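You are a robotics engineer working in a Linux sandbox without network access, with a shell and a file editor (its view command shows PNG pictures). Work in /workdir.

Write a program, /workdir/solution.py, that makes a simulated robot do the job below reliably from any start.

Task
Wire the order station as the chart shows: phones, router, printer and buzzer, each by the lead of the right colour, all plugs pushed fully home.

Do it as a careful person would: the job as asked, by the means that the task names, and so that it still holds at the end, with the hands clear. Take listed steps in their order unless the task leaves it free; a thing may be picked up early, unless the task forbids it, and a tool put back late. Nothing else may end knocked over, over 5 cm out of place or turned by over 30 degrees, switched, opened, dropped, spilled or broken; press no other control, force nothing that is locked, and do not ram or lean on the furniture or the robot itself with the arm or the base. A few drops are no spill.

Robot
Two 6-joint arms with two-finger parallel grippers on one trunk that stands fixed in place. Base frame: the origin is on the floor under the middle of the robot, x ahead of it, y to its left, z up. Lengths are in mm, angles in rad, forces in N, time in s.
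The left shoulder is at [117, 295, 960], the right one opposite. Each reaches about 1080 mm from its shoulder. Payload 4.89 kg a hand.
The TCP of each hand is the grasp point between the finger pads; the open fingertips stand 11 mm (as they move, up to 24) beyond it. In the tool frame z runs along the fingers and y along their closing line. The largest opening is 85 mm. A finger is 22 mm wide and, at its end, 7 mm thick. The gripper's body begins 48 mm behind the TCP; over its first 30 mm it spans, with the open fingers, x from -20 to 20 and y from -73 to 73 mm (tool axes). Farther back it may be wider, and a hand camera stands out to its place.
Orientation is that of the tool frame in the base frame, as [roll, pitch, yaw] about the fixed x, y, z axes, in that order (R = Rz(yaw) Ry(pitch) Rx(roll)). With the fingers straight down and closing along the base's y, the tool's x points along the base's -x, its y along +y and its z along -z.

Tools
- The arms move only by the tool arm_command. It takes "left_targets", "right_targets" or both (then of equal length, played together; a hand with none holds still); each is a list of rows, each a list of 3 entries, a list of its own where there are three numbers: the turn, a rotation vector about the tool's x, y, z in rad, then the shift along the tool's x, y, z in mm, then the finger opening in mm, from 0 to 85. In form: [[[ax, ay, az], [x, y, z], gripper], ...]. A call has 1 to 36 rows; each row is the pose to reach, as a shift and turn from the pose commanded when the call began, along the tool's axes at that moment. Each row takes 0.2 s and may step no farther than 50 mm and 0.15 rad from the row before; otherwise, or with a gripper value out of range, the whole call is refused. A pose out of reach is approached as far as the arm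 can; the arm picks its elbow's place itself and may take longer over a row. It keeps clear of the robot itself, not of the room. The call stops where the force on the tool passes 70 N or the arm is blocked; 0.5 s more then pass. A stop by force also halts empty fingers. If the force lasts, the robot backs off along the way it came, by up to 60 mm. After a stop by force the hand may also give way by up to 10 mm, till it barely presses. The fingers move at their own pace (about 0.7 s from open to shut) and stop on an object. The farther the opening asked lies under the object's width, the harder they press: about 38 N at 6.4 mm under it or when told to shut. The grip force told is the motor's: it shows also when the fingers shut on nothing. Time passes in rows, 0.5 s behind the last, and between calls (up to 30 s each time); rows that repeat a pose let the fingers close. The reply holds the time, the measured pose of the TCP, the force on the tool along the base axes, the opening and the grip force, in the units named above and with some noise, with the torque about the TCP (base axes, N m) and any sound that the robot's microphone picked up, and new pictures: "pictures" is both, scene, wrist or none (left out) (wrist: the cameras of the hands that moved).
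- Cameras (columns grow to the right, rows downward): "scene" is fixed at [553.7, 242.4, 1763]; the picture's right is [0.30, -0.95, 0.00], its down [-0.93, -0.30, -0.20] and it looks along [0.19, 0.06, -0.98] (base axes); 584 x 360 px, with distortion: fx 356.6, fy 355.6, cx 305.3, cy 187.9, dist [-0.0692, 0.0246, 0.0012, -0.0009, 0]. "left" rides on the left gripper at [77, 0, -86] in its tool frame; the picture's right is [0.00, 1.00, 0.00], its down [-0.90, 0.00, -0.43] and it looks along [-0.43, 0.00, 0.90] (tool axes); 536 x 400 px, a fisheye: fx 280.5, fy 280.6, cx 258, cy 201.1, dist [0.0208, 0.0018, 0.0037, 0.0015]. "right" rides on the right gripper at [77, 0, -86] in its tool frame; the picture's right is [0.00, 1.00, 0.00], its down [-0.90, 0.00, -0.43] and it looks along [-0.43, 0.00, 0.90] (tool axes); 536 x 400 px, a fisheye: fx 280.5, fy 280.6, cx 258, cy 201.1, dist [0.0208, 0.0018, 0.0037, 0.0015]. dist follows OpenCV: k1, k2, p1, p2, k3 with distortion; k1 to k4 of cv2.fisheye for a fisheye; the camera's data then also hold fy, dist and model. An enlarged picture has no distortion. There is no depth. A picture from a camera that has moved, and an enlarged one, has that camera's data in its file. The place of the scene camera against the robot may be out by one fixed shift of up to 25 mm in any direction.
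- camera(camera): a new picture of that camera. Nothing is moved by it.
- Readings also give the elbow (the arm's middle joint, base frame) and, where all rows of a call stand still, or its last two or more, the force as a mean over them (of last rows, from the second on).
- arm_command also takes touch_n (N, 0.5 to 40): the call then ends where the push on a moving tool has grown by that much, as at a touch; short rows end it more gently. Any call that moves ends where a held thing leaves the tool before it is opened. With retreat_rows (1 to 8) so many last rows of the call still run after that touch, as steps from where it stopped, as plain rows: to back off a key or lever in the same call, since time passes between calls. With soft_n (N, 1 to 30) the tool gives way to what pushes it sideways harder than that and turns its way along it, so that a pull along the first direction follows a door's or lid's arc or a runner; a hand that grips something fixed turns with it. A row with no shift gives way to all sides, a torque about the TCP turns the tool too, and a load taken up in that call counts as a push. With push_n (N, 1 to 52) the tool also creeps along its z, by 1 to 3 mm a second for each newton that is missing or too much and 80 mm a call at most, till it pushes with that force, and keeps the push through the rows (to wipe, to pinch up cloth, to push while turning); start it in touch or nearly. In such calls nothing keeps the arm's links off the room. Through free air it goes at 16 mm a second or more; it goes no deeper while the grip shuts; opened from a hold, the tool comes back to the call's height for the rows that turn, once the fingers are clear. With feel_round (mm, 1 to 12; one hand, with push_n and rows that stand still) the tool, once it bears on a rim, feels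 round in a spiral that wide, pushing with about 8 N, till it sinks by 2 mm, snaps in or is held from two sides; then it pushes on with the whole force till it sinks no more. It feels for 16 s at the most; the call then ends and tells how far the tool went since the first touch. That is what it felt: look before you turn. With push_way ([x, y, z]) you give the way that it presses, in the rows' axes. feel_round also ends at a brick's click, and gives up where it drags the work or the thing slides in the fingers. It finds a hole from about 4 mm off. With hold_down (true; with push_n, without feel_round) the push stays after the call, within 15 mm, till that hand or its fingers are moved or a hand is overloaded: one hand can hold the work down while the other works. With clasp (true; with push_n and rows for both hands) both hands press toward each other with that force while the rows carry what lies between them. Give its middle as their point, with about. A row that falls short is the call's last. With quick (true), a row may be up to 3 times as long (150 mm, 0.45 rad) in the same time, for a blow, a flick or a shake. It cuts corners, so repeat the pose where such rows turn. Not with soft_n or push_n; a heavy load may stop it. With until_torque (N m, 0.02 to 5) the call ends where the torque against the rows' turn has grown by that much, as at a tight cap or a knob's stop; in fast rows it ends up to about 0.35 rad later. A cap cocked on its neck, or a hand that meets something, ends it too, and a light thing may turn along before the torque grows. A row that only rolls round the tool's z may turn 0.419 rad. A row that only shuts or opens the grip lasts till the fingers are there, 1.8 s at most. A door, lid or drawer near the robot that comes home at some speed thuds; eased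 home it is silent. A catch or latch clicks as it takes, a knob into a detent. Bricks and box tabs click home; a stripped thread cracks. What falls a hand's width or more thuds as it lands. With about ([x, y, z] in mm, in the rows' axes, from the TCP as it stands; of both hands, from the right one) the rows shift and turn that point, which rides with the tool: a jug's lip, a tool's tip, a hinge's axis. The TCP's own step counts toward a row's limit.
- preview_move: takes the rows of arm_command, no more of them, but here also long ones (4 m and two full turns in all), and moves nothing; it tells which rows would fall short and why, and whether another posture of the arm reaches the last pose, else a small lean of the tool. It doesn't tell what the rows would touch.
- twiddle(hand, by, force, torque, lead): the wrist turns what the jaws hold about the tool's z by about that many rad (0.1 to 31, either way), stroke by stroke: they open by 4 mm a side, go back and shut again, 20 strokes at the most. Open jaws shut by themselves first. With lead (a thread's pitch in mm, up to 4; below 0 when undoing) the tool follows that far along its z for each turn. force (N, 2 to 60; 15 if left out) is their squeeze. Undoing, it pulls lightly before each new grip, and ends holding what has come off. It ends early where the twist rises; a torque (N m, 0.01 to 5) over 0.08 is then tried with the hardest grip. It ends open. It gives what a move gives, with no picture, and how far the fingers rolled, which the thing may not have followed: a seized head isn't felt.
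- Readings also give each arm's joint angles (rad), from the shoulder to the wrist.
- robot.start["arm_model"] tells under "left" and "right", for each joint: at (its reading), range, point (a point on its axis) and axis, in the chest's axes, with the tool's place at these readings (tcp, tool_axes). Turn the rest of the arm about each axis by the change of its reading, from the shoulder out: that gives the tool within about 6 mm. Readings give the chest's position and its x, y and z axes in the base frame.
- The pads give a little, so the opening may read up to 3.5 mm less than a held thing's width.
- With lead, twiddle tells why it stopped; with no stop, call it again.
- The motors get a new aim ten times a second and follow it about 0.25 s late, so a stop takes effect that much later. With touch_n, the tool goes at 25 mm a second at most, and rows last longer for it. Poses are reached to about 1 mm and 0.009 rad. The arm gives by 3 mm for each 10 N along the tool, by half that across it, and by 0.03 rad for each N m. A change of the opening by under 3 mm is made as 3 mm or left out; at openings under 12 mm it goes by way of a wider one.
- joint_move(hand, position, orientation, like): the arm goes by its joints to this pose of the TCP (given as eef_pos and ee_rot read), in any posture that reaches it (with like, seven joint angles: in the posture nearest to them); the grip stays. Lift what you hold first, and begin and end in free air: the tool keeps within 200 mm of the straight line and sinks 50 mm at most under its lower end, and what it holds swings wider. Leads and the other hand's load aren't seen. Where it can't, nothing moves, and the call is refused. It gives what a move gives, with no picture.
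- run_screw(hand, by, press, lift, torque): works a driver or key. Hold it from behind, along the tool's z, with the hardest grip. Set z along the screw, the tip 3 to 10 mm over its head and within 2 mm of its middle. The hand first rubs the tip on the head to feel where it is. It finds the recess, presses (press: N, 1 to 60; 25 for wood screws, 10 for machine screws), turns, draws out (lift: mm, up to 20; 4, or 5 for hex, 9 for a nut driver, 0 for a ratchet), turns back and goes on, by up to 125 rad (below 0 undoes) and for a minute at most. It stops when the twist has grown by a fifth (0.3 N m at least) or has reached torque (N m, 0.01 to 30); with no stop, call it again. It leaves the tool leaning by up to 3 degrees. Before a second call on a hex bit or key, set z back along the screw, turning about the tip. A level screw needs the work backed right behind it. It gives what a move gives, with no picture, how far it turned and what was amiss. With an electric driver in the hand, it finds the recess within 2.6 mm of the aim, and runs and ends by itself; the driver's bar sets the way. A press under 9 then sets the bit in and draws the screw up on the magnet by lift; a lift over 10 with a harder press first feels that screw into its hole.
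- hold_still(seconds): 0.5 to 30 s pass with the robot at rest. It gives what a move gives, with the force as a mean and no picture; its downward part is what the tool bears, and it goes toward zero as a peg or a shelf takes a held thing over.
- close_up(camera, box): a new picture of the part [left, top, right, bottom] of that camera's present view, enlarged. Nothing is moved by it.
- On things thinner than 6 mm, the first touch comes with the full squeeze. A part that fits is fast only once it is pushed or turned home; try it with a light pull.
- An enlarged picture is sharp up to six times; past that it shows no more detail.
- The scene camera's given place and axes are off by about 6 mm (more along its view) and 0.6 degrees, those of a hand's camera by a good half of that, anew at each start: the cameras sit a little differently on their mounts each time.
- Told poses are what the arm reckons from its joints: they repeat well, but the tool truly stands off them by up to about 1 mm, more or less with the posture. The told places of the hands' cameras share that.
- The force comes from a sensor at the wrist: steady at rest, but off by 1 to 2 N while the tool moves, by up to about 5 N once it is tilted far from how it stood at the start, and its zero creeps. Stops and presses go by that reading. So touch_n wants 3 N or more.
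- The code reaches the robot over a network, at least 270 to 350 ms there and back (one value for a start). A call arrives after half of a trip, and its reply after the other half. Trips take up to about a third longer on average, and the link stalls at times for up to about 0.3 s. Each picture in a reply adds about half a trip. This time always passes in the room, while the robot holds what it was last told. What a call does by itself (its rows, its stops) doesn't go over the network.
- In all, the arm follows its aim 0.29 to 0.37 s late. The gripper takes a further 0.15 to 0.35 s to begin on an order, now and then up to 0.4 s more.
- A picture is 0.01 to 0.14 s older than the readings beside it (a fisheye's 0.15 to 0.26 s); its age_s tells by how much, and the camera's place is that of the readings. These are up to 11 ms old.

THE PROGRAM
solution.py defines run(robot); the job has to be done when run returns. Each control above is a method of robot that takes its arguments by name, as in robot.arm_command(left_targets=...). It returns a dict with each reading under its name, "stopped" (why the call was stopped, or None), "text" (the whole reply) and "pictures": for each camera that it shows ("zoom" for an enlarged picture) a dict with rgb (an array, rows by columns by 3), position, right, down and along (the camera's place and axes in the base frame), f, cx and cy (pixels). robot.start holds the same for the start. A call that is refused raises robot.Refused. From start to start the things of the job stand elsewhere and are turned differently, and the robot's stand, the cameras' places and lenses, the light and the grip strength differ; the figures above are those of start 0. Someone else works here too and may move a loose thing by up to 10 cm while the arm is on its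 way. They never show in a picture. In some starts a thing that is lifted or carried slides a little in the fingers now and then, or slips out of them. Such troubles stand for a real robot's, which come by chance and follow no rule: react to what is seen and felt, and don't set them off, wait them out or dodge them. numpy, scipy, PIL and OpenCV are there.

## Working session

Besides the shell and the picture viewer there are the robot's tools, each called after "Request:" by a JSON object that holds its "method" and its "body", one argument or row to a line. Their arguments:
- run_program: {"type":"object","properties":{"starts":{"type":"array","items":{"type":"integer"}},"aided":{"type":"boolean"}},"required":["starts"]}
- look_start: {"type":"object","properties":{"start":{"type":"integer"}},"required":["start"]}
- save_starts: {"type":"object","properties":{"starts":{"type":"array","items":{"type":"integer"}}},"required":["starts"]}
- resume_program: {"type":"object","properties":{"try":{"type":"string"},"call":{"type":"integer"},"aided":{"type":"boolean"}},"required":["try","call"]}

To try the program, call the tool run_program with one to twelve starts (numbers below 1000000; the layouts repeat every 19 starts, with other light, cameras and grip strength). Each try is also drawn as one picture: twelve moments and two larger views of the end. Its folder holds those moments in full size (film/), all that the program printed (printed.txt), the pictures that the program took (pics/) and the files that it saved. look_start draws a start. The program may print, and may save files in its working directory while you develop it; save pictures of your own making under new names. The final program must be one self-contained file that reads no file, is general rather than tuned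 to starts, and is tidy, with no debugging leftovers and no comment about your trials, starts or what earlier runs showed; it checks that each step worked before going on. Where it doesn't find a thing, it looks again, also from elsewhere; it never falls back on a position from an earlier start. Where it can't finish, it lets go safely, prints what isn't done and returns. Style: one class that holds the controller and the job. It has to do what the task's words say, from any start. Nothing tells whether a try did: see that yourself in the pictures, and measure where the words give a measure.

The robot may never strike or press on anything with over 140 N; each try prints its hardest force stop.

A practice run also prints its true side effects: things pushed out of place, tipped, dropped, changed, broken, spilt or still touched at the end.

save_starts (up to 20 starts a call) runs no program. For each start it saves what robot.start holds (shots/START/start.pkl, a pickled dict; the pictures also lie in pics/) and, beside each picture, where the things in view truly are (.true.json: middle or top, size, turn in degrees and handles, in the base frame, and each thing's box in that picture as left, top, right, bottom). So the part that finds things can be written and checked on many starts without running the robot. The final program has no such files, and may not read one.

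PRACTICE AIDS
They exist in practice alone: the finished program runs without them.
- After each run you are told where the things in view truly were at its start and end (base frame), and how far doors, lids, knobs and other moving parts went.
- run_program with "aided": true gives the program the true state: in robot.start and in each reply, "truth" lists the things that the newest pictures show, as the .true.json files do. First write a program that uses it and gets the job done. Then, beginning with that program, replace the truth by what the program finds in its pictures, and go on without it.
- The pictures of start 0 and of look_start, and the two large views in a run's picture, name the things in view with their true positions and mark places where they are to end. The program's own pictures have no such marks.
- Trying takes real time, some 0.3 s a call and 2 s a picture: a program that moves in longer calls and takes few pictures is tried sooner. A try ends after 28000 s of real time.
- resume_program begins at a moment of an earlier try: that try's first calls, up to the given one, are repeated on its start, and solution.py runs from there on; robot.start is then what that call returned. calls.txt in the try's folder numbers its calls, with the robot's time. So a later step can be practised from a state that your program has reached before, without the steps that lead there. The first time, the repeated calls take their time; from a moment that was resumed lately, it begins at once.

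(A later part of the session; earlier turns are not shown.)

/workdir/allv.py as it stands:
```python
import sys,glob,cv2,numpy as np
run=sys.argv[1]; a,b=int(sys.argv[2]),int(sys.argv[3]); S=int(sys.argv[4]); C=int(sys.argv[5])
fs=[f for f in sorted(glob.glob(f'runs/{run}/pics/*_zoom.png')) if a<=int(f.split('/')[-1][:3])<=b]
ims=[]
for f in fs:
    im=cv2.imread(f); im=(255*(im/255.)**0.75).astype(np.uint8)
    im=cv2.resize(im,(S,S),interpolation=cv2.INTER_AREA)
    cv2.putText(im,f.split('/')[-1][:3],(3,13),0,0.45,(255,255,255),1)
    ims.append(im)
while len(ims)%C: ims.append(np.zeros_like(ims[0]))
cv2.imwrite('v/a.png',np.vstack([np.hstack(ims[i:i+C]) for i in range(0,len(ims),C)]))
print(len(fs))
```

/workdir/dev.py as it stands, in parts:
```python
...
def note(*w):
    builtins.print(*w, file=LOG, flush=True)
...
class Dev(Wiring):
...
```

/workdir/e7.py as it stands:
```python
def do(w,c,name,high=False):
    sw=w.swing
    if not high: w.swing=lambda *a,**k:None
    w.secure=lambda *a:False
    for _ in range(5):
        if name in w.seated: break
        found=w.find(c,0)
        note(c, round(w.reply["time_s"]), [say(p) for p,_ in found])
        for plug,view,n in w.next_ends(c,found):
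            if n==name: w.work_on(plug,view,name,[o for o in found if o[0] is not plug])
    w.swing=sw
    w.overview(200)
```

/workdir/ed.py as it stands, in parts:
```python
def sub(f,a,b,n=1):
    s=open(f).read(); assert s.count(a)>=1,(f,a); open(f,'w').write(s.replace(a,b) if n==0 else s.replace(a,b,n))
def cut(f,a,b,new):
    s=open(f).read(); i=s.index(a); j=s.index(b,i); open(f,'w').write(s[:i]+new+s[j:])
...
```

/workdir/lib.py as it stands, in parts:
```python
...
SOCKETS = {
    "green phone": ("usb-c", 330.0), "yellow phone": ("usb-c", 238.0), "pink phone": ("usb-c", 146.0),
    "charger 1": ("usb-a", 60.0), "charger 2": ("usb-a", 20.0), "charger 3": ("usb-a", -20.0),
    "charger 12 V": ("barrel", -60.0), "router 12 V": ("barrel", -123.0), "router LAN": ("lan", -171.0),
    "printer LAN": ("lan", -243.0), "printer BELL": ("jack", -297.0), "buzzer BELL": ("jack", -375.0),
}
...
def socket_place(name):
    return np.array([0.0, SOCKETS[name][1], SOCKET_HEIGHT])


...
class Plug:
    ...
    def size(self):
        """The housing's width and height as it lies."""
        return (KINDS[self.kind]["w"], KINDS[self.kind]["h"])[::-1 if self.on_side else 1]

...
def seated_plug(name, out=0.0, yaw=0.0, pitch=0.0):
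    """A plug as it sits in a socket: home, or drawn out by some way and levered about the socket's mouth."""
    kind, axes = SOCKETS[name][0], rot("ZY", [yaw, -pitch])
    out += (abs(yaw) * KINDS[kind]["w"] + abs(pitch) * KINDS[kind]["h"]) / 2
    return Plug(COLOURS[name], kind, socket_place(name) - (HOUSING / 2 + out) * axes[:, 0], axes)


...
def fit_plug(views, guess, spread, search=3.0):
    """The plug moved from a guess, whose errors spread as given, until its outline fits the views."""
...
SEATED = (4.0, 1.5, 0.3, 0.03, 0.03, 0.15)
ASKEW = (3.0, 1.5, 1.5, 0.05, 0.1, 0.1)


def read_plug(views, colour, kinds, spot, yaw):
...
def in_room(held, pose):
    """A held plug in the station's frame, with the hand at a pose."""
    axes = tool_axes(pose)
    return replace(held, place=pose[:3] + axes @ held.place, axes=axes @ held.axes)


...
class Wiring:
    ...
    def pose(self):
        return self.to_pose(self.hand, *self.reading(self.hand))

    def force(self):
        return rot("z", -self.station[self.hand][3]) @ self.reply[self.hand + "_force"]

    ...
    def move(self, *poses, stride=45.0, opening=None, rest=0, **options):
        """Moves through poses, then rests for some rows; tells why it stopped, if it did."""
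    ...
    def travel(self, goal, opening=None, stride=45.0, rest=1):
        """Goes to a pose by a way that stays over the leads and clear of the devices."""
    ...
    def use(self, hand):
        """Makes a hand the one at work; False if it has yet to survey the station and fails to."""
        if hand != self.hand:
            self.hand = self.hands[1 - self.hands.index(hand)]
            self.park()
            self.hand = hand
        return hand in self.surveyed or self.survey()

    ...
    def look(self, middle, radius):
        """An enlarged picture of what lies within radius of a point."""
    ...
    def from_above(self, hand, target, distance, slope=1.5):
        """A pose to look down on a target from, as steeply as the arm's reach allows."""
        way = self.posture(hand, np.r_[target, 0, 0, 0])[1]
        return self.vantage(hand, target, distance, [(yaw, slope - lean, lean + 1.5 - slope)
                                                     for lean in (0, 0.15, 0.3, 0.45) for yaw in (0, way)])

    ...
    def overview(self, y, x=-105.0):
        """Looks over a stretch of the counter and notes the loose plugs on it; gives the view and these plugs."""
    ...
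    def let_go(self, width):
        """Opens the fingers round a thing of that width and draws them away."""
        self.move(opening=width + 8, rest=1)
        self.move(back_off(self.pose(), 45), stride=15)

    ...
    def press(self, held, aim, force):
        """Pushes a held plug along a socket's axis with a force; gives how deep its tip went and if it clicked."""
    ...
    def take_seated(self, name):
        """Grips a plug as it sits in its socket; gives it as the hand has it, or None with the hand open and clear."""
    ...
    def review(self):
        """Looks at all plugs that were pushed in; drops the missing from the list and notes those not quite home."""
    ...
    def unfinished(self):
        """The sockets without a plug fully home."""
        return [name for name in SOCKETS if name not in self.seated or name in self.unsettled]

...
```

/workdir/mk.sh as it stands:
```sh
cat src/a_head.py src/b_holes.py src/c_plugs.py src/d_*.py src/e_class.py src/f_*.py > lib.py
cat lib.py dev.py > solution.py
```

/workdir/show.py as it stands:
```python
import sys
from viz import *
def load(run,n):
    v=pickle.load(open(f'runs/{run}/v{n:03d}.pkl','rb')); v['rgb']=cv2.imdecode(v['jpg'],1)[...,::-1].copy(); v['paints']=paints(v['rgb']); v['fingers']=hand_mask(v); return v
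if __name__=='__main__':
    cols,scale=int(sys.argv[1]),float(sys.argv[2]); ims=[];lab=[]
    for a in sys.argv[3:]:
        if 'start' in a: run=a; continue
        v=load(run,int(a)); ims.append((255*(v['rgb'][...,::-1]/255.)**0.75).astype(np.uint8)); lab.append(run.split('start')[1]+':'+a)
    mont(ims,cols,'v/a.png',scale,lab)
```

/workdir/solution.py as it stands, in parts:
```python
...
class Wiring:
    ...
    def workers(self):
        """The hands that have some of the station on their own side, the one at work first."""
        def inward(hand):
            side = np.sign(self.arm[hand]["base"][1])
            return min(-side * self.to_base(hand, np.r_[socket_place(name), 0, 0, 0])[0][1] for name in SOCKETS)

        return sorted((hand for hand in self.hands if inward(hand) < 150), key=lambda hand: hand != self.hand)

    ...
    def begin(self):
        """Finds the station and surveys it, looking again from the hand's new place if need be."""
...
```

```bash
cd /workdir && cat > t_rv.py <<'E'
import glob,re,ast,numpy as np,collections
rows=collections.defaultdict(list); big=[]
for f in sorted(glob.glob('runs/0[123]*/log.txt')):
    ls=[l for l in open(f) if 'review [' in l]
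    for k,l in enumerate(ls):
        try: d=ast.literal_eval(l[l.index('review [')+7:].replace('np.float64',''))
        except Exception as e: continue
        d=[e for e in d if e[2]>=0.2]
        if len(d)<9: continue
        u=np.median([[0,0]]+[e[1] for e in d],0)
        for n,xy,fit in d:
            dx=xy[0]-u[0]; rows[n].append((dx,xy[1]-u[1],fit,xy[0]))
            if dx<-0.7: big.append((f.split('/')[1],k,len(ls),n,round(dx,1),round(xy[1]-u[1],1),fit))
for n,r in rows.items():
    r=np.array(r); print(f'{n:14s} n={len(r)} dx med {np.median(r[:,0]):.2f} pct',np.percentile(r[:,0],[2,10,90,98]).round(2),'fit',np.percentile(r[:,2],[5,50]).round(2),'abs',np.percentile(r[:,3],[5,50,95]).round(2))
for b in big: print(*b)
E
python3 t_rv.py
```

```text
buzzer BELL    n=100 dx med -0.05 pct [-0.7  -0.45  0.41  0.8 ] fit [0.38 0.47] abs [-0.1  0.5  1.4]
printer BELL   n=100 dx med -0.10 pct [-0.7  -0.41  0.1   0.2 ] fit [0.86 0.91] abs [-0.5  0.5  1.2]
printer LAN    n=99 dx med 0.35 pct [-0.2  0.   0.6  0.7] fit [0.58 0.78] abs [0.3 0.9 1.6]
router LAN     n=98 dx med 0.00 pct [-0.81 -0.4   0.23  0.45] fit [0.5  0.72] abs [-0.1  0.5  1.2]
router 12 V    n=98 dx med 0.90 pct [0.14 0.4  1.5  1.7 ] fit [0.31 0.34] abs [0.49 1.6  2.43]
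charger 12 V   n=99 dx med 0.00 pct [-0.6 -0.4  1.5  1.9] fit [0.47 0.57] abs [-0.2   0.5   2.71]
charger 1      n=98 dx med -0.50 pct [-2.2  -1.92 -0.1   0.  ] fit [0.73 0.86] abs [-1.6  0.1  0.7]
charger 3      n=82 dx med -0.30 pct [-1.34 -0.8   0.    0.04] fit [0.72 0.84] abs [-0.4  0.2  0.9]
charger 2      n=90 dx med 0.00 pct [-0.7  -0.31  0.3   0.42] fit [0.76 0.81] abs [0.   0.6  1.25]
yellow phone   n=85 dx med 0.20 pct [-0.89 -0.46  0.8   1.43] fit [0.5  0.63] abs [0.  0.8 1.7]
green phone    n=87 dx med 0.50 pct [-0.78  0.    0.94  1.2 ] fit [0.64 0.72] abs [0.43 1.1  1.87]
pink phone     n=96 dx med 2.05 pct [-5.35 -0.02  3.12  3.42] fit [0.57 0.65] abs [-1.75  2.6   4.  ]
015_start23 0 1 buzzer BELL -0.8 0.0 0.61
015_start28 0 1 charger 1 -0.9 -0.2 0.81
015_start28 0 1 charger 3 -1.0 -0.5 0.84
015_start31 0 2 charger 3 -1.3 1.6 0.79
015_start31 1 2 charger 3 -1.4 1.6 0.79
015_start32 0 1 router LAN -0.8 -0.5 0.46
018_start60 0 2 charger 1 -0.8 2.4 0.85
018_start60 1 2 charger 1 -1.1 2.2 0.85
018_start69 0 3 charger 3 -2.6 3.4 0.79
018_start69 1 3 charger 12 V -0.8 0.5 0.46
018_start73 0 1 router LAN -0.8 -0.1 0.49
019_start69 0 1 router 12 V -0.8 1.2 0.38
019_start69 0 1 charger 3 -0.7 1.6 0.72
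021_start69 0 1 charger 1 -0.8 -0.6 0.87
021_start69 0 1 charger 3 -1.2 -0.6 0.84
021_start69 0 1 yellow phone -1.3 -2.6 0.58
023_start107 0 9 charger 1 -1.8 2.8 0.84
023_start107 1 9 charger 1 -2.0 2.1 0.85
023_start107 2 9 charger 1 -2.2 1.8 0.82
023_start107 3 9 charger 1 -2.2 1.9 0.85
023_start107 4 9 charger 1 -1.9 1.7 0.84
023_start107 5 9 charger 1 -2.1 0.5 0.84
023_start107 7 9 charger 1 -2.1 0.3 0.84
023_start107 8 9 charger 1 -2.4 1.1 0.84
023_start76 0 4 pink phone -3.2 -5.4 0.61
023_start76 1 4 pink phone -5.8 -3.8 0.52
023_start76 2 4 pink phone -5.3 -3.8 0.51
023_start76 3 4 pink phone -6.0 -3.7 0.53
023_start85 0 1 printer BELL -1.0 -0.2 0.9
023_start88 0 19 charger 1 -1.9 3.5 0.84
023_start88 0 19 yellow phone -1.3 2.2 0.69
023_start88 1 19 charger 1 -2.0 3.1 0.83
023_start88 2 19 charger 1 -2.2 2.9 0.87
023_start88 3 19 charger 1 -2.1 2.5 0.83
023_start88 3 19 pink phone -0.8 0.7 0.66
023_start88 14 19 yellow phone -0.7 -1.0 0.73
023_start91 0 1 router LAN -0.9 0.4 0.58
023_start91 0 1 charger 1 -1.2 0.0 0.84
023_start91 0 1 charger 3 -0.9 0.1 0.72
024_start107 0 1 green phone -4.4 -8.8 0.59
025_start107 0 1 charger 2 -1.5 4.3 0.76
025_start107 0 1 green phone -1.1 0.5 0.75
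027_start76 0 3 pink phone -3.1 -5.6 0.69
027_start76 2 3 printer BELL -0.8 -0.5 0.95
028_start113 0 1 charger 1 -1.0 -0.3 0.85
028_start77 0 2 charger 1 -2.0 2.2 0.86
028_start77 1 2 router LAN -0.9 -0.3 0.69
028_start78 0 1 charger 3 -0.8 0.1 0.89
028_start81 0 1 charger 1 -1.2 -0.5 0.85
028_start82 0 1 charger 3 -0.8 0.4 0.82
028_start82 0 1 charger 1 -0.8 0.7 0.88
028_start98 0 1 charger 3 -1.1 0.3 0.9
028_start98 0 1 charger 1 -0.8 0.0 0.9
030_start90 0 1 charger 1 -0.7 0.2 0.92
031_start147 0 3 charger 1 -0.8 -0.0 0.89
031_start171 0 2 pink phone -2.0 -2.5 0.61
```

```bash
cd /workdir && cp solution.py final_v7.py && sh mk.sh && cat >> solution.py <<'E'

def run(robot):
    w = Dev(robot)
    w.begin()
    print(w.hand, w.workers(), w.station, w.mount_error)
E
tail -8 runs/033_start100/calls.txt; python3 allv.py 033_start100 30 700 118 16; diff -r src src_v7 && echo src same; cat lint.py; sed -n 1,30p ed.py
```

```text
309 699.9 s arm_command
310 704.3 s arm_command
311 704.7 s close_up
312 708.1 s arm_command
313 708.4 s close_up
314 712.1 s arm_command
315 712.5 s close_up
316 715.6 s arm_command
77
src same
import ast,sys,re
src=open(sys.argv[1]).read(); tree=ast.parse(src)
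for f in ast.walk(tree):
    if isinstance(f,ast.FunctionDef):
        loads={n.id for n in ast.walk(f) if isinstance(n,ast.Name) and isinstance(n.ctx,ast.Load)}
        stores={n.id for n in ast.walk(f) if isinstance(n,ast.Name) and isinstance(n.ctx,ast.Store)}|{a.arg for a in f.args.args}
        un=stores-loads-{'_','self'}
        if un: print(f.name,'unused',un)
        if len(re.findall(r'\b'+f.name+r'\b',src))<2: print('never called',f.name)
for n in tree.body:
    if isinstance(n,ast.Assign):
        for t in ast.walk(n):
            if isinstance(t,ast.Name) and isinstance(t.ctx,ast.Store) and len(re.findall(r'\b'+t.id+r'\b',src))<2: print('const unused',t.id)
print('long',[(i+1,len(l)) for i,l in enumerate(src.split('\n')) if len(l)>125], 'lines',src.count('\n'))
def sub(f,a,b,n=1):
    s=open(f).read(); assert s.count(a)>=1,(f,a); open(f,'w').write(s.replace(a,b) if n==0 else s.replace(a,b,n))
def cut(f,a,b,new):
    s=open(f).read(); i=s.index(a); j=s.index(b,i); open(f,'w').write(s[:i]+new+s[j:])
A,B,C,D,E,F=('src/'+n+'.py' for n in ('a_head','b_holes','c_plugs','d_maps','e_class','f_job'))
```

Request:
{"method": "run_program", "body": {
  "starts": [100]
}}

```text
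start 100: the program ran to its end; ended at 56 s after 24 calls; force stops 0; side effects: none; picture: runs/034_start100/film.png
truly, at the start (base frame, mm): green lead middle [860.0, 583.0, 742.0]; green plug middle [870.0, 711.0, 745.0], turned 5.0 degrees; green plug middle [827.0, 706.0, 744.0], turned 5.0 degrees; yellow lead middle [670.0, 566.0, 742.0]; yellow plug middle [761.0, 658.0, 745.0], turned -35.0 degrees; yellow plug middle [724.0, 682.0, 744.0], turned -35.0 degrees; pink lead middle [787.0, 152.0, 750.0]; pink plug middle [806.0, 265.0, 745.0], turned 32.0 degrees; pink plug middle [769.0, 240.0, 744.0], turned 32.0 degrees; black lead middle [800.0, 361.0, 742.0]; black plug middle [838.0, 486.0, 746.0], turned 16.0 degrees; black plug middle [796.0, 476.0, 746.0], turned 14.0 degrees; blue lead middle [769.0, -62.0, 742.0]; blue plug middle [808.0, 58.0, 746.0], turned -18.0 degrees; blue plug middle [766.0, 71.0, 746.0], turned -18.0 degrees; white lead middle [661.0, -120.0, 742.0]
truly, at the end (base frame, mm): green lead middle [860.0, 583.0, 742.0]; green plug middle [870.0, 711.0, 745.0], turned 5.0 degrees; green plug middle [827.0, 706.0, 744.0], turned 5.0 degrees; yellow lead middle [670.0, 566.0, 742.0]; yellow plug middle [761.0, 658.0, 745.0], turned -35.0 degrees; yellow plug middle [724.0, 682.0, 744.0], turned -35.0 degrees; pink lead middle [787.0, 152.0, 750.0]; pink plug middle [806.0, 265.0, 745.0], turned 32.0 degrees; pink plug middle [769.0, 240.0, 744.0], turned 32.0 degrees; black lead middle [800.0, 361.0, 742.0]; black plug middle [838.0, 486.0, 746.0], turned 16.0 degrees; black plug middle [796.0, 476.0, 746.0], turned 14.0 degrees; blue lead middle [769.0, -62.0, 742.0]; blue plug middle [808.0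, 58.0, 746.0], turned -18.0 degrees; blue plug middle [766.0, 71.0, 746.0], turned -18.0 degrees; white lead middle [661.0, -120.0, 742.0]
left ['left', 'right'] {'left': array([866.03139395, 294.92430246, 741.50251051,   0.00114699]), 'right': array([866.03139395, 294.92430246, 741.50251051,   0.00114699])} {'left': array([-4.31207981,  2.63980792, -0.33034191, -0.00003478,  0.00557356,  0.00511884]), 'right': array([0., 0., 0., 0., 0., 0.])}
```

View /workdir/v/a.png

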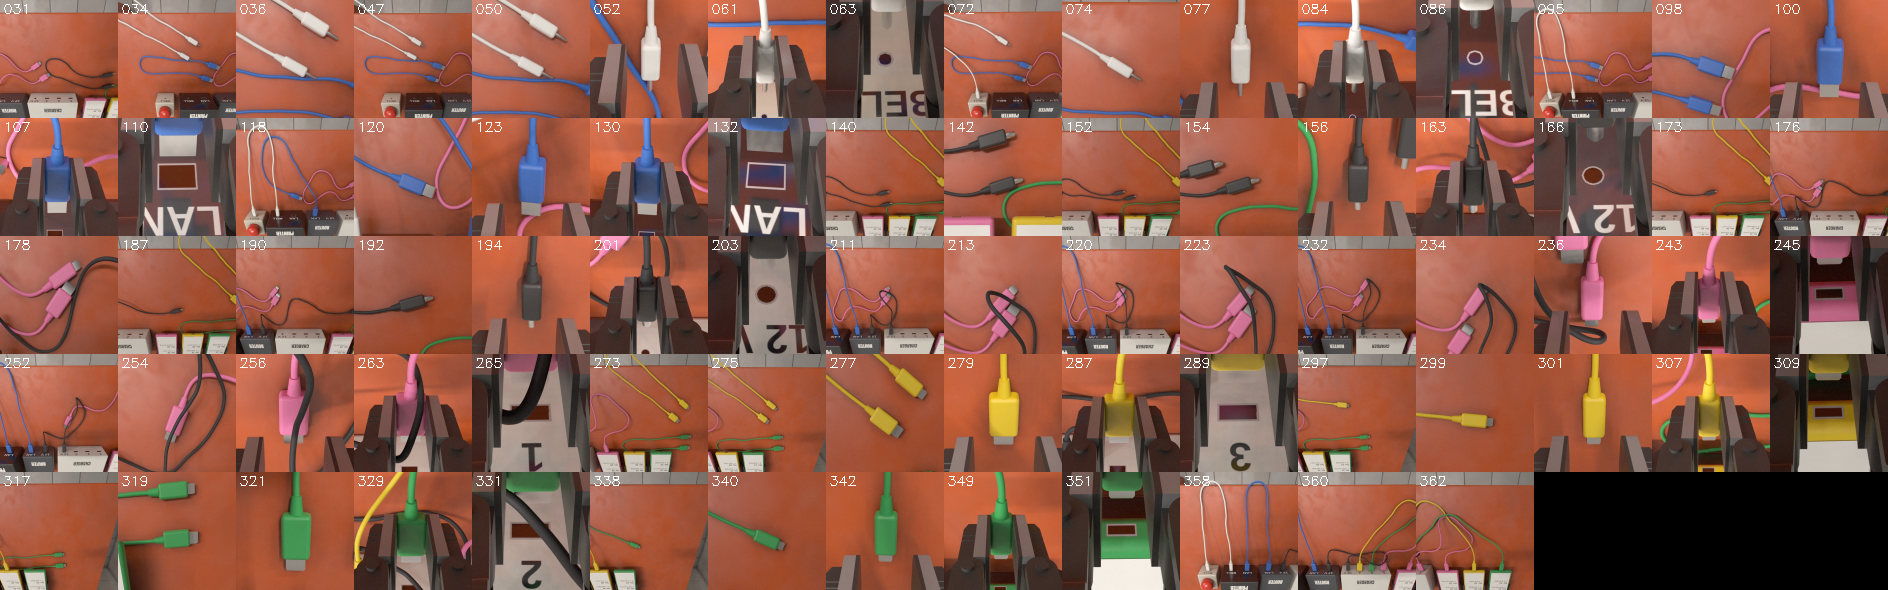

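```bash
cd /workdir && cat > e13.py <<'E'
GROUPS=[("buzzer BELL","printer BELL"),("printer LAN","router LAN"),("router 12 V","charger 12 V"),("charger 3","charger 2","charger 1"),("pink phone",),("yellow phone","green phone")]
def tops(w,groups):
    for names in groups:
        mid=np.mean([seated_plug(n).place for n in names],0)
        hand=next((h for h in w.workers() if w.from_above(h,mid,215) is not None),None)
        if hand is None or hand not in w.surveyed: note('no way',names,hand); continue
        w.use(hand); pose=w.from_above(hand,mid,215)
        w.travel(pose,opening=85,rest=2)
        v=w.look(mid,abs(seated_plug(names[0]).place-mid)[1]+30)
        note('cam',v['position'].round(),pose.round(2))
        for n in names:
            p=max((fit_plug([v],seated_plug(n,*way),SEATED,4.0) for way in ((0,0),(3,0))),key=lambda p:p.fit)
            note('  top',n,(p.place-seated_plug(n).place).round(2),np.degrees(p.angles).round(1),round(p.fit,2))
def experiment(w):
    w.seated=set(SOCKETS); w.opening={h:85 for h in w.hands}
    w.review()
    tops(w,GROUPS)
    if w.reply['time_s']>700 and PRESS:
        held=w.take_seated(PRESS)
        if held:
            note('tip',in_room(held,w.pose()).tip)
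            note('press',w.press(held,socket_place(PRESS),20),w.reply['text'][-300:])
            w.let_go(held.size[0])
        tops(w,GROUPS[2:4])
PRESS='charger 12 V'
E
ls runs/034_start100/*.pkl | tail -1; python3 res.py e13.py 034_start100 10; grep -n "def let_go" -A14 src/*.py
```

```text
runs/034_start100/v010.pkl
034_start100 call 24 time 55.2
src/f_job.py:182:    def let_go(self, width):
src/f_job.py-183-        """Opens the fingers round a thing of that width and draws them away."""
src/f_job.py-184-        self.move(opening=width + 8, rest=1)
src/f_job.py-185-        self.move(back_off(self.pose(), 45), stride=15)
src/f_job.py-186-
src/f_job.py-187-    # ---- Getting a plug out of an awkward place
src/f_job.py-188-
src/f_job.py-189-    def free_hand(self, poses, points, margin):
src/f_job.py-190-        """The first hand that can take all these poses with the given points clear of the devices, or None."""
src/f_job.py-191-        if all(self.room(pose, points) > margin for pose in poses):
src/f_job.py-192-            return next((hand for hand in self.workers() if min(self.spare_reach(hand, pose) for pose in poses) > 10), None)
src/f_job.py-193-        return None
src/f_job.py-194-
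src/f_job.py-195-    def lift_aside(self, plug, views, spots, yaw=None):
src/f_job.py-196-        """Picks a plug up in any way and lays it flat on one of the spots; False if it can't be gripped."""
```

Request:
{"method": "resume_program", "body": {
  "try": "033_start100",
  "call": 315
}}

```text
start 100: the program ran to its end; ended at 771 s after 33 calls; force stops 0; side effects: none; picture: runs/035_start100/film.png
truly, at the start (base frame, mm): green lead middle [860.0, 583.0, 742.0]; green plug middle [870.0, 711.0, 745.0], turned 5.0 degrees; green plug middle [827.0, 706.0, 744.0], turned 5.0 degrees; yellow lead middle [670.0, 566.0, 742.0]; yellow plug middle [761.0, 658.0, 745.0], turned -35.0 degrees; yellow plug middle [724.0, 682.0, 744.0], turned -35.0 degrees; pink lead middle [787.0, 152.0, 750.0]; pink plug middle [806.0, 265.0, 745.0], turned 32.0 degrees; pink plug middle [769.0, 240.0, 744.0], turned 32.0 degrees; black lead middle [800.0, 361.0, 742.0]; black plug middle [838.0, 486.0, 746.0], turned 16.0 degrees; black plug middle [796.0, 476.0, 746.0], turned 14.0 degrees; blue lead middle [769.0, -62.0, 742.0]; blue plug middle [808.0, 58.0, 746.0], turned -18.0 degrees; blue plug middle [766.0, 71.0, 746.0], turned -18.0 degrees; white lead middle [661.0, -120.0, 742.0]
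truly, at the end (base frame, mm): green lead middle [758.0, 467.0, 758.0]; green plug middle [850.0, 315.0, 780.0], turned -90.0 degrees; green plug middle [849.0, 625.0, 780.0], turned -90.0 degrees; yellow lead middle [743.0, 406.0, 760.0]; yellow plug middle [850.0, 275.0, 781.0], turned -90.0 degrees; yellow plug middle [849.0, 533.0, 780.0], turned -90.0 degrees; pink lead middle [770.0, 452.0, 768.0]; pink plug middle [850.0, 354.0, 780.0], turned -87.0 degrees; pink plug middle [849.0, 441.0, 780.0], turned -90.0 degrees; black lead middle [816.0, 279.0, 771.0]; black plug middle [851.0, 172.0, 780.0], turned -91.0 degrees; black plug middle [851.0, 235.0, 780.0], turned -90.0 degrees; blue lead middle [726.0, 78.0, 758.0]; blue plug middle [853.0, 52.0, 780.0], turned -90.0 degrees; blue plug middle [852.0, 124.0, 780.0], turned -90.0 degrees; white lead middle [726.0, -43.0, 759.0]
```

```bash
cd /workdir; cat runs/035_start100/log.txt | cut -c1-700; python3 show.py 4 0.85 035_start100 4 5 6 7 8 9 10 11 12 13
```

```text
[1][2][3]review [('buzzer BELL', [0.3, 0.2], np.float64(0.56)), ('printer BELL', [0.2, 0.3], np.float64(0.88)), ('printer LAN', [0.8, 0.3], np.float64(0.8)), ('router LAN', [0.4, 0.2], np.float64(0.74)), ('charger 3', [0.7, 0.4], np.float64(0.86)), ('router 12 V', [1.2, 0.9], np.float64(0.33)), ('charger 12 V', [-0.4, 1.3], np.float64(0.59)), ('charger 1', [0.1, -0.4], np.float64(0.76)), ('charger 2', [0.6, 0.4], np.float64(0.79)), ('yellow phone', [1.3, 0.1], np.float64(0.62)), ('pink phone', [2.9, 0.4], np.float64(0.66)), ('green phone', [1.3, 0.4], np.float64(0.74))]
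[4]cam [ -97. -341.  260.] [   5.58 -335.61  176.02    0.      0.      0.3 ]
  top buzzer BELL [ 0.35  0.06 -0.06] [ 0.  -0.8 -0.5] 0.63
  top printer BELL [-0.08  0.04  0.02] [ 0.2 -0.7 -0.1] 0.97
[5]cam [ -63. -211.  270.] [  25.69 -206.61  171.57    0.      0.      0.15]
  top printer LAN [ 0.57 -0.2  -0.11] [-0.4 -4.4  0.1] 0.82
  top router LAN [ 0.17 -0.21 -0.07] [0.2 1.4 0.1] 0.86
[6]cam [-27. -96. 255.] [ 46.32 -91.11 144.21   0.     0.     0.  ]
  top router 12 V [ 0.5  0.7 -0.1] [-0.8  0.1  0.3] 0.95
  top charger 12 V [-2.22  1.19 -0.05] [-3.8  1.1  0.4] 0.6
[7]cam [-26.  16. 257.] [ 46.32  20.39 144.21   0.     0.     0.  ]
  top charger 3 [ 0.31 -0.43 -0.09] [ 0.5 -3.  -0. ] 0.91
  top charger 2 [ 0.81 -0.25 -0.13] [-0.2 -0.5  0.7] 0.81
  top charger 1 [ 0.   -1.11 -0.08] [ 2.6  0.7 -0.3] 0.95
[8]cam [-27. 142. 255.] [ 46.32 146.39 144.21   0.     0.     0.  ]
  top pink phone [ 0.77  0.   -0.07] [0.1 0.5 0.6] 0.98
[9]cam [-28. 280. 256.] [ 46.32 284.39 144.21   0.     0.     0.  ]
  top yellow phone [ 0.99 -0.1  -0.15] [-0.2 -4.5  0.1] 0.83
  top green phone [ 1.08 -0.02 -0.16] [0.2 4.6 0.3] 0.91
[10][11]  sits charger 12 V barrel [-15.5 -58.6  37.9] [-3.  2.  6.] 0.79
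  regrip 12.0 [-0.1  3.1  0.4]
tip [  7.34333263 -59.9948227   40.47928367]
  press 20 True False [10.3  0.5 -0.9] [0.8 1.8 0.2]
press (np.float64(10.256566030481283), False) rn about the tool's z of: [3.142, -2.967]
chest position: [0.1, 0.0, 960.0]
chest axes: [[1.0, 0.0, 0.0], [0.0, 1.0, 0.0], [0.0, 0.0, 1.0]]
stopped in row 9 (left hand): the force on the tool changed by as much as was asked; the commanded pose now lies on the row's line, as far along as the tool got
[12]cam [-26. -96. 255.] [ 46.32 -91.11 144.21   0.     0.     0.  ]
  top router 12 V [ 0.42  0.47 -0.05] [-1.  -2.2  0.4] 0.72
  top charger 12 V [ 0.39 -0.05 -0.08] [0.6 4.5 0.2] 0.68
[13]cam [-27.  16. 256.] [ 46.32  20.39 144.21   0.     0.     0.  ]
  top charger 3 [ 0.16 -0.34 -0.06] [ 0.4 -3.1 -0.6] 0.91
  top charger 2 [ 0.52 -0.14 -0.15] [-0.1 -0.4  0.7] 0.82
  top charger 1 [-0.21 -0.94 -0.06] [ 2.6  0.6 -0.6] 0.94
END [] 770.1 real 109
```

View /workdir/v/a.png

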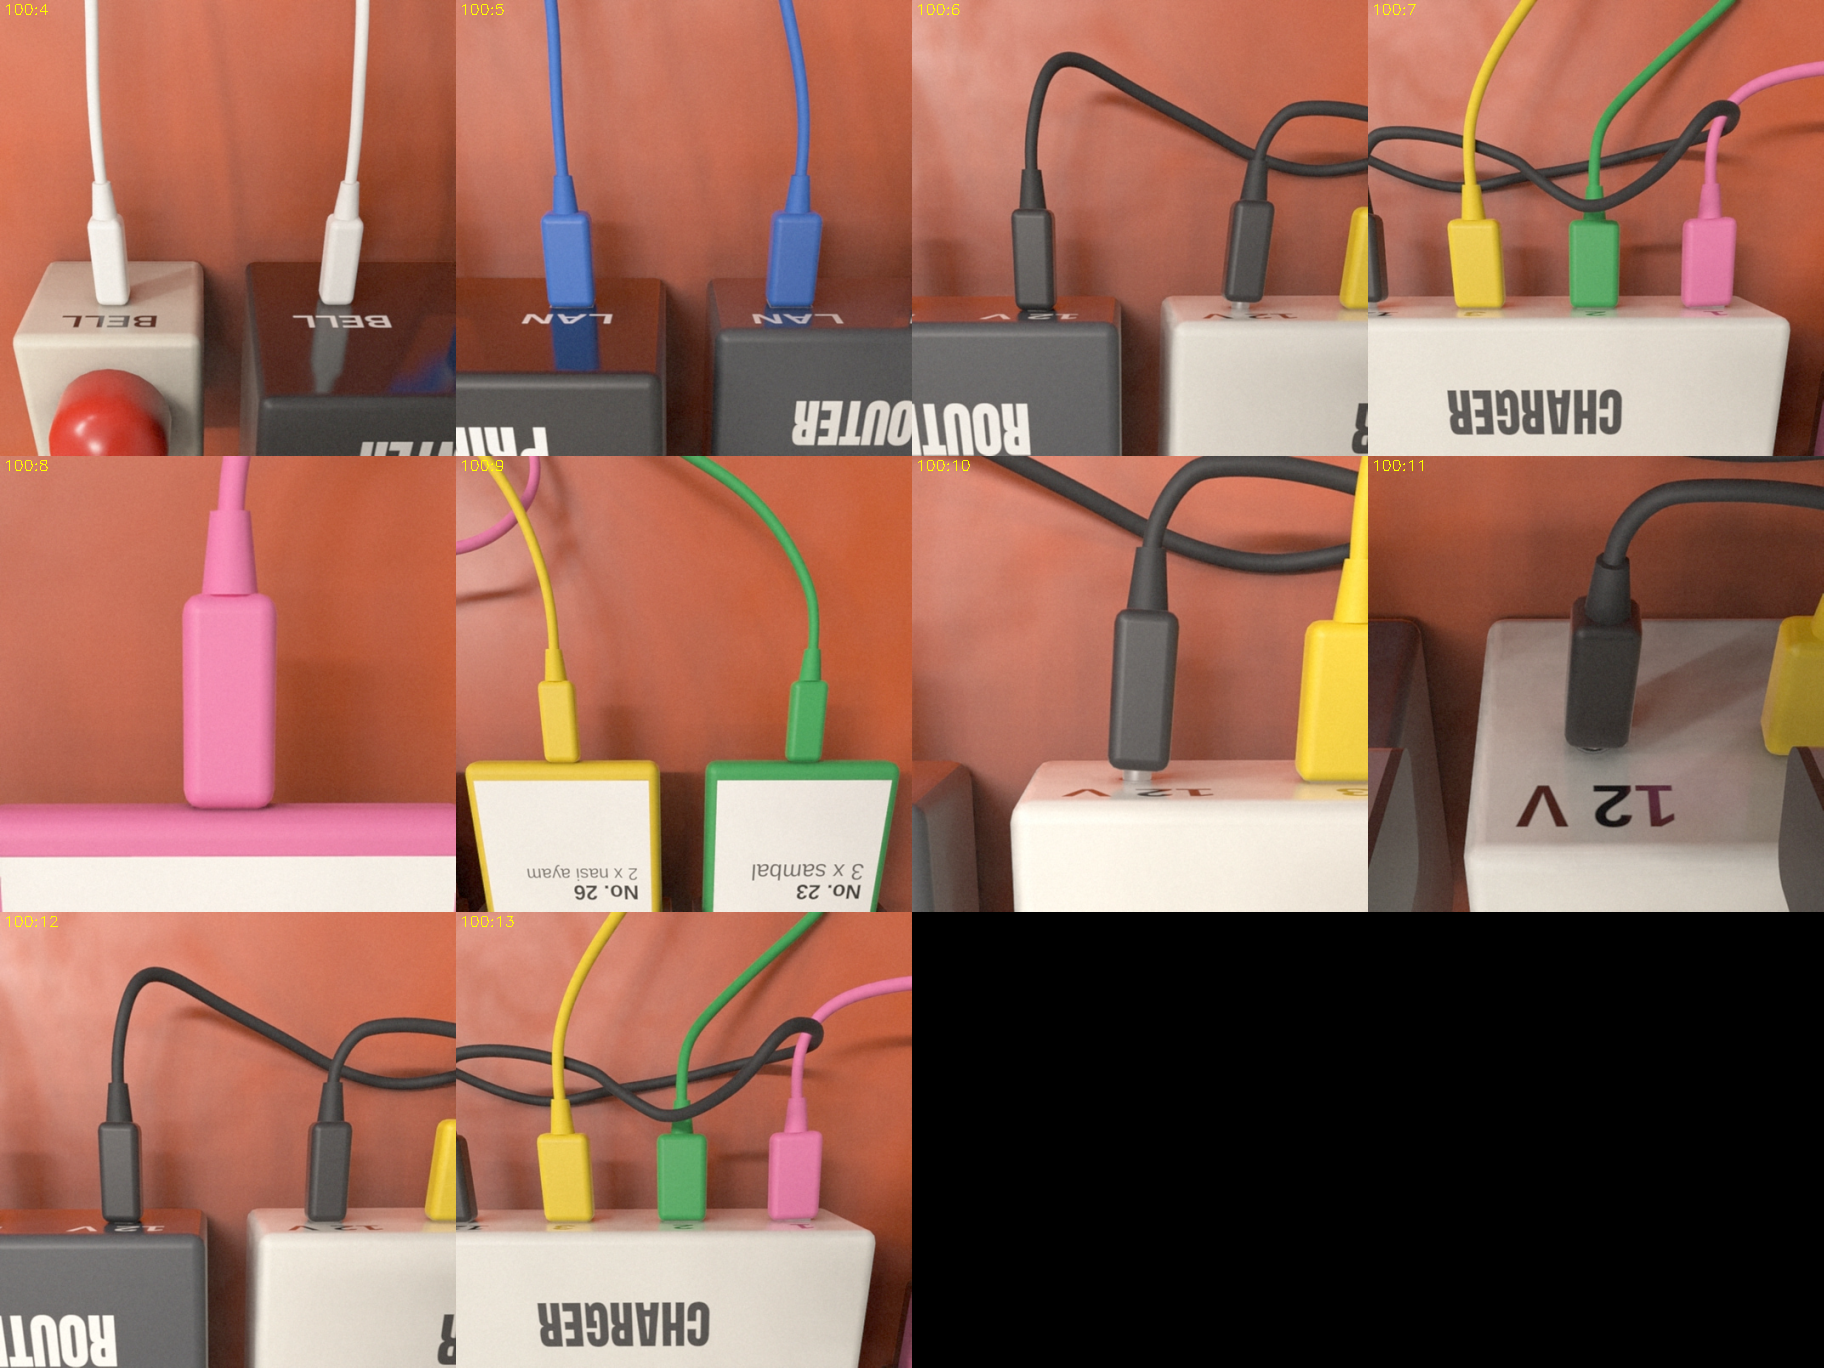

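```bash
cd /workdir && grep -n "def review" -A22 src/f_job.py; grep -n "def plug_anew" -A12 src/f_job.py; grep -n "def go_round" -A36 src/f_job.py; grep -n "def place_lying" -B2 -A12 src/c_plugs.py; tail -5 src/c_plugs.py
```

```text
618:    def review(self):
619-        """Looks at all plugs that were pushed in; drops the missing from the list and notes those not quite home."""
620-        seen, self.popped = {}, False
621-        for y in (-270, -30, 240):
622-            view, _ = self.overview(y)
623-            for name in self.seated if view else ():
624-                if abs(SOCKETS[name][1] - y) < 125:
625-                    seen[name] = max((fit_plug([view], seated_plug(name, *way), SEATED, 4.0)
626-                                      for way in ((0, 0), (7, 0), (0, -0.3), (0, 0.3))), key=lambda plug: plug.fit)
627-        note("review", [(name, (plug.place - socket_place(name) + [14, 0, 0]).round(1)[:2].tolist(), round(plug.fit, 2)) for name, plug in seen.items()]) #D
628-        self.seated -= {name for name, plug in seen.items() if plug.fit < 0.2}
629-        offsets = {name: (seen[name].place - seated_plug(name).place)[:2] for name in self.seated if name in seen}
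630-        usual = np.median([np.zeros(2), *offsets.values()], 0)
631-        self.unsettled = {name: y - usual[1] for name, (x, y) in sorted(offsets.items())
632-                          if x < usual[0] - 2.4 or abs(y - usual[1]) > 1.4}
633-
634-    def begin(self):
635-        """Finds the station and surveys it, looking again from the hand's new place if need be."""
636-        views = [view_of(picture) for picture in self.robot.start["pictures"].values()]
637-        for _ in range(3):
638-            place = locate_station(views)
639-            self.station = {hand: place.copy() for hand in self.hands}
640-            charger = np.r_[socket_place("charger 2"), 0, 0, 0.25]
457:    def plug_anew(self, name, lean):
458-        """Unplugs a plug that isn't quite home, draws slack against the way it leans and plugs it in again."""
459-        held = self.unplug(name)
460-        if held:
461-            out = holding(held, socket_place(name) + [-65, 0, 18])
462-            self.move(out, out - [0, np.clip(50 * lean, -70, 70), 0, 0, 0, 0], stride=5, touch_n=4)
463-            note("  slack", round(lean, 1), self.pose().round(), self.force().round(1), self.reply["stopped"]) #D
464-            self.plug_in(held, name)
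465-
466-    def lay_anew(self, colour):
467-        """Unplugs a half wired lead, hoists it, lays its other end on the open counter and plugs it in again."""
468-        name = next((name for name in CHART[colour] if name in self.seated), None)
469-        held = name and self.unplug(name)
649:    def go_round(self):
650-        """Plugs in anew what is unsettled, wires what is loose and looks it all over; True if the job is then done."""
651-        for name, lean in self.unsettled.items():
652-            self.plug_anew(name, lean)
653-        for colour in SHORT_RUNS:
654-            self.wire(colour)
655-        under = self.lying_under(LONG_RUNS)
656-        if len(under) == 2:
657-            self.unweave(LONG_RUNS)
658-            under = self.lying_under(LONG_RUNS)
659-        for colour in sorted(LONG_RUNS, key=lambda colour: colour in under):
660-            self.wire(colour)
661-        self.review()
662-        return not self.unfinished() and not self.popped
663-
664-    def unfinished(self):
665-        """The sockets without a plug fully home."""
666-        return [name for name in SOCKETS if name not in self.seated or name in self.unsettled]
667-
668-    def run(self):
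669-        """Does the job, in several rounds if need be, takes the hand clear and says what is left undone."""
670-        for _ in range(4):
671-            try:
672-                if not (self.surveyed or self.begin()) or self.go_round():
673-                    break
674-            except (self.robot.Refused, LookupError, ValueError) as error:
675-                note(__import__("traceback").format_exc()) #D
676-                print(f"A step was broken off: {error}")
677-                self.set_down()
678-        if self.hand:
679-            self.park()
680-        left = self.unfinished()
681-        print("Not done: no plug is fully home in " + ", ".join(left) if left else "All twelve plugs are home.")
                plug = Plug(colour, kind, np.zeros(3), rot("z", yaw + turn), on_side)
                plug.place = np.array([*spot, plug.size[1] / 2])
                plug = fit_plug(views, plug, LYING)
                tries.append(replace(plug, fit=plug.fit - 0.04 * on_side))
    return max(tries, key=lambda plug: plug.fit)
```

```bash
cd /workdir && python3 - <<'E'
from ed import *
open(C,'a').write('''

def read_seated(view, name):
    """The best fitting plug at a socket: home, partly out or levered aside."""
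    return max((fit_plug([view], seated_plug(name, *way), SEATED, 4.0)
                for way in ((0, 0), (3, 0), (7, 0), (0, -0.3), (0, 0.3))), key=lambda plug: plug.fit)


def misfits(seen, short):
    """Of the plugs seen at their sockets, those that lean or stand so far short of the rest, each with its lean."""
    offsets = {name: (plug.place - seated_plug(name).place)[:2] for name, plug in seen.items()}
    usual = np.median([np.zeros(2), *offsets.values()], 0)
    return {name: y - usual[1] for name, (x, y) in sorted(offsets.items())
            if x < usual[0] - short or abs(y - usual[1]) > MOST_LEAN}
''')
sub(C,'ASKEW = (3.0, 1.5, 1.5, 0.05, 0.1, 0.1)\n','ASKEW = (3.0, 1.5, 1.5, 0.05, 0.1, 0.1)\nMOST_LEAN = 1.4   # how far the middle of a plug that is home may lie beside its socket\'s axis\n')
cut(F,'    def review(self):','    def begin(self):','''    def review(self):
        """Looks at all plugs that were pushed in; drops the missing from the list and notes those plainly not home."""
        seen, self.popped = {}, False
        for y in (-270, -30, 240):
            view, _ = self.overview(y)
            if view:
                seen.update({name: read_seated(view, name) for name in self.seated if abs(SOCKETS[name][1] - y) < 125})
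        note("review", [(name, (plug.place - socket_place(name) + [14, 0, 0]).round(1)[:2].tolist(), round(float(plug.fit), 2)) for name, plug in seen.items()]) #D
        self.seated -= {name for name, plug in seen.items() if plug.fit < 0.2}
        self.unsettled = misfits({name: plug for name, plug in seen.items() if name in self.seated}, 2.4)

    def gauge(self):
        """Looks closely down on the seated plugs, two by two, where a small gap shows; notes those not quite home."""
        seen, row = {}, list(SOCKETS)
        for pair in zip(row[::2], row[1::2]):
            middle = np.mean([seated_plug(name).place for name in pair], 0)
            poses = {hand: self.from_above(hand, middle, 215) for hand in self.workers() if hand in self.surveyed}
            hand = next((hand for hand, pose in poses.items() if pose is not None), None)
            if hand and self.use(hand):
                self.travel(poses[hand], opening=85, rest=2)
                view = self.look(middle, 72)
                seen.update({name: read_seated(view, name) for name in pair if name in self.seated})
                note("  cam", hand, view["position"].round()) #D
        note("gauge", [(name, (plug.place - socket_place(name) + [14, 0, 0]).round(1)[:2].tolist(), round(float(plug.fit), 2)) for name, plug in seen.items()]) #D
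        self.unsettled.update(misfits({name: plug for name, plug in seen.items() if plug.fit > 0.4}, 1.3))

''')
sub(F,'    def plug_anew(self, name, lean):\n        """Unplugs a plug that isn\'t quite home, draws slack against the way it leans and plugs it in again."""','''    def press_home(self, name):
        """Grips a plug that stands short in its socket and pushes it the rest of the way."""
        held = self.take_seated(name)
        if held:
            self.press(held, socket_place(name), 24)
            self.let_go(held.size[0])

    def plug_anew(self, name, lean):
        """Unplugs a plug that leans, draws slack against the way it leans and plugs it in again."""''')
sub(F,'''        """Plugs in anew what is unsettled, wires what is loose and looks it all over; True if the job is then done."""
        for name, lean in self.unsettled.items():
            self.plug_anew(name, lean)
''','''        """Settles what isn't quite home, wires what is loose and looks it all over; True if the job is then done."""
        note("unsettled", self.unsettled) #D
        for name, lean in self.unsettled.items():
            if abs(lean) > MOST_LEAN:
                self.plug_anew(name, lean)
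            else:
                self.press_home(name)
''')
sub(F,'''        self.review()
        return not self.unfinished()''','''        self.review()
        self.gauge()
        return not self.unfinished()''')
sub(F,'''        for _ in range(4):
            try:''','''        for _ in range(5):
            try:''')
E
cat > e14.py <<'E'
def experiment(w):
    w.seated=set(SOCKETS); w.opening={h:85 for h in w.hands}
    w.run()
    for name,d in (('yellow phone',3.5),('printer BELL',4),('router 12 V',4),('printer LAN',4),('charger 3',3.5)):
        held=w.take_seated(name)
        if held:
            w.move(w.pose()-[d,0,0,0,0,0],stride=1,rest=2); note('pulled',name,w.force().round(1),w.popped)
            w.let_go(held.size[0])
    w.popped=False
    w.run()
E
python3 res.py e14.py 034_start100 10
```

```text
034_start100 call 24 time 55.2
```

Request:
{"method": "resume_program", "body": {
  "try": "033_start100",
  "call": 315
}}

```text
start 100: the program ran to its end; ended at 1086 s after 191 calls; force stops 0; side effects: none; picture: runs/036_start100/film.png
truly, at the start (base frame, mm): green lead middle [860.0, 583.0, 742.0]; green plug middle [870.0, 711.0, 745.0], turned 5.0 degrees; green plug middle [827.0, 706.0, 744.0], turned 5.0 degrees; yellow lead middle [670.0, 566.0, 742.0]; yellow plug middle [761.0, 658.0, 745.0], turned -35.0 degrees; yellow plug middle [724.0, 682.0, 744.0], turned -35.0 degrees; pink lead middle [787.0, 152.0, 750.0]; pink plug middle [806.0, 265.0, 745.0], turned 32.0 degrees; pink plug middle [769.0, 240.0, 744.0], turned 32.0 degrees; black lead middle [800.0, 361.0, 742.0]; black plug middle [838.0, 486.0, 746.0], turned 16.0 degrees; black plug middle [796.0, 476.0, 746.0], turned 14.0 degrees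; blue lead middle [769.0, -62.0, 742.0]; blue plug middle [808.0, 58.0, 746.0], turned -18.0 degrees; blue plug middle [766.0, 71.0, 746.0], turned -18.0 degrees; white lead middle [661.0, -120.0, 742.0]
truly, at the end (base frame, mm): green lead middle [758.0, 467.0, 758.0]; green plug middle [850.0, 315.0, 780.0], turned -90.0 degrees; green plug middle [849.0, 625.0, 780.0], turned -90.0 degrees; yellow lead middle [742.0, 404.0, 759.0]; yellow plug middle [849.0, 275.0, 781.0], turned -90.0 degrees; yellow plug middle [848.0, 533.0, 780.0], turned -90.0 degrees; pink lead middle [771.0, 451.0, 768.0]; pink plug middle [850.0, 354.0, 780.0], turned -87.0 degrees; pink plug middle [849.0, 441.0, 780.0], turned -90.0 degrees; black lead middle [812.0, 281.0, 767.0]; black plug middle [851.0, 172.0, 780.0], turned -90.0 degrees; black plug middle [851.0, 235.0, 780.0], turned -90.0 degrees; blue lead middle [727.0, 77.0, 758.0]; blue plug middle [853.0, 52.0, 780.0], turned -90.0 degrees; blue plug middle [852.0, 124.0, 780.0], turned -90.0 degrees; white lead middle [726.0, -43.0, 759.0]
All twelve plugs are home.
All twelve plugs are home.
```

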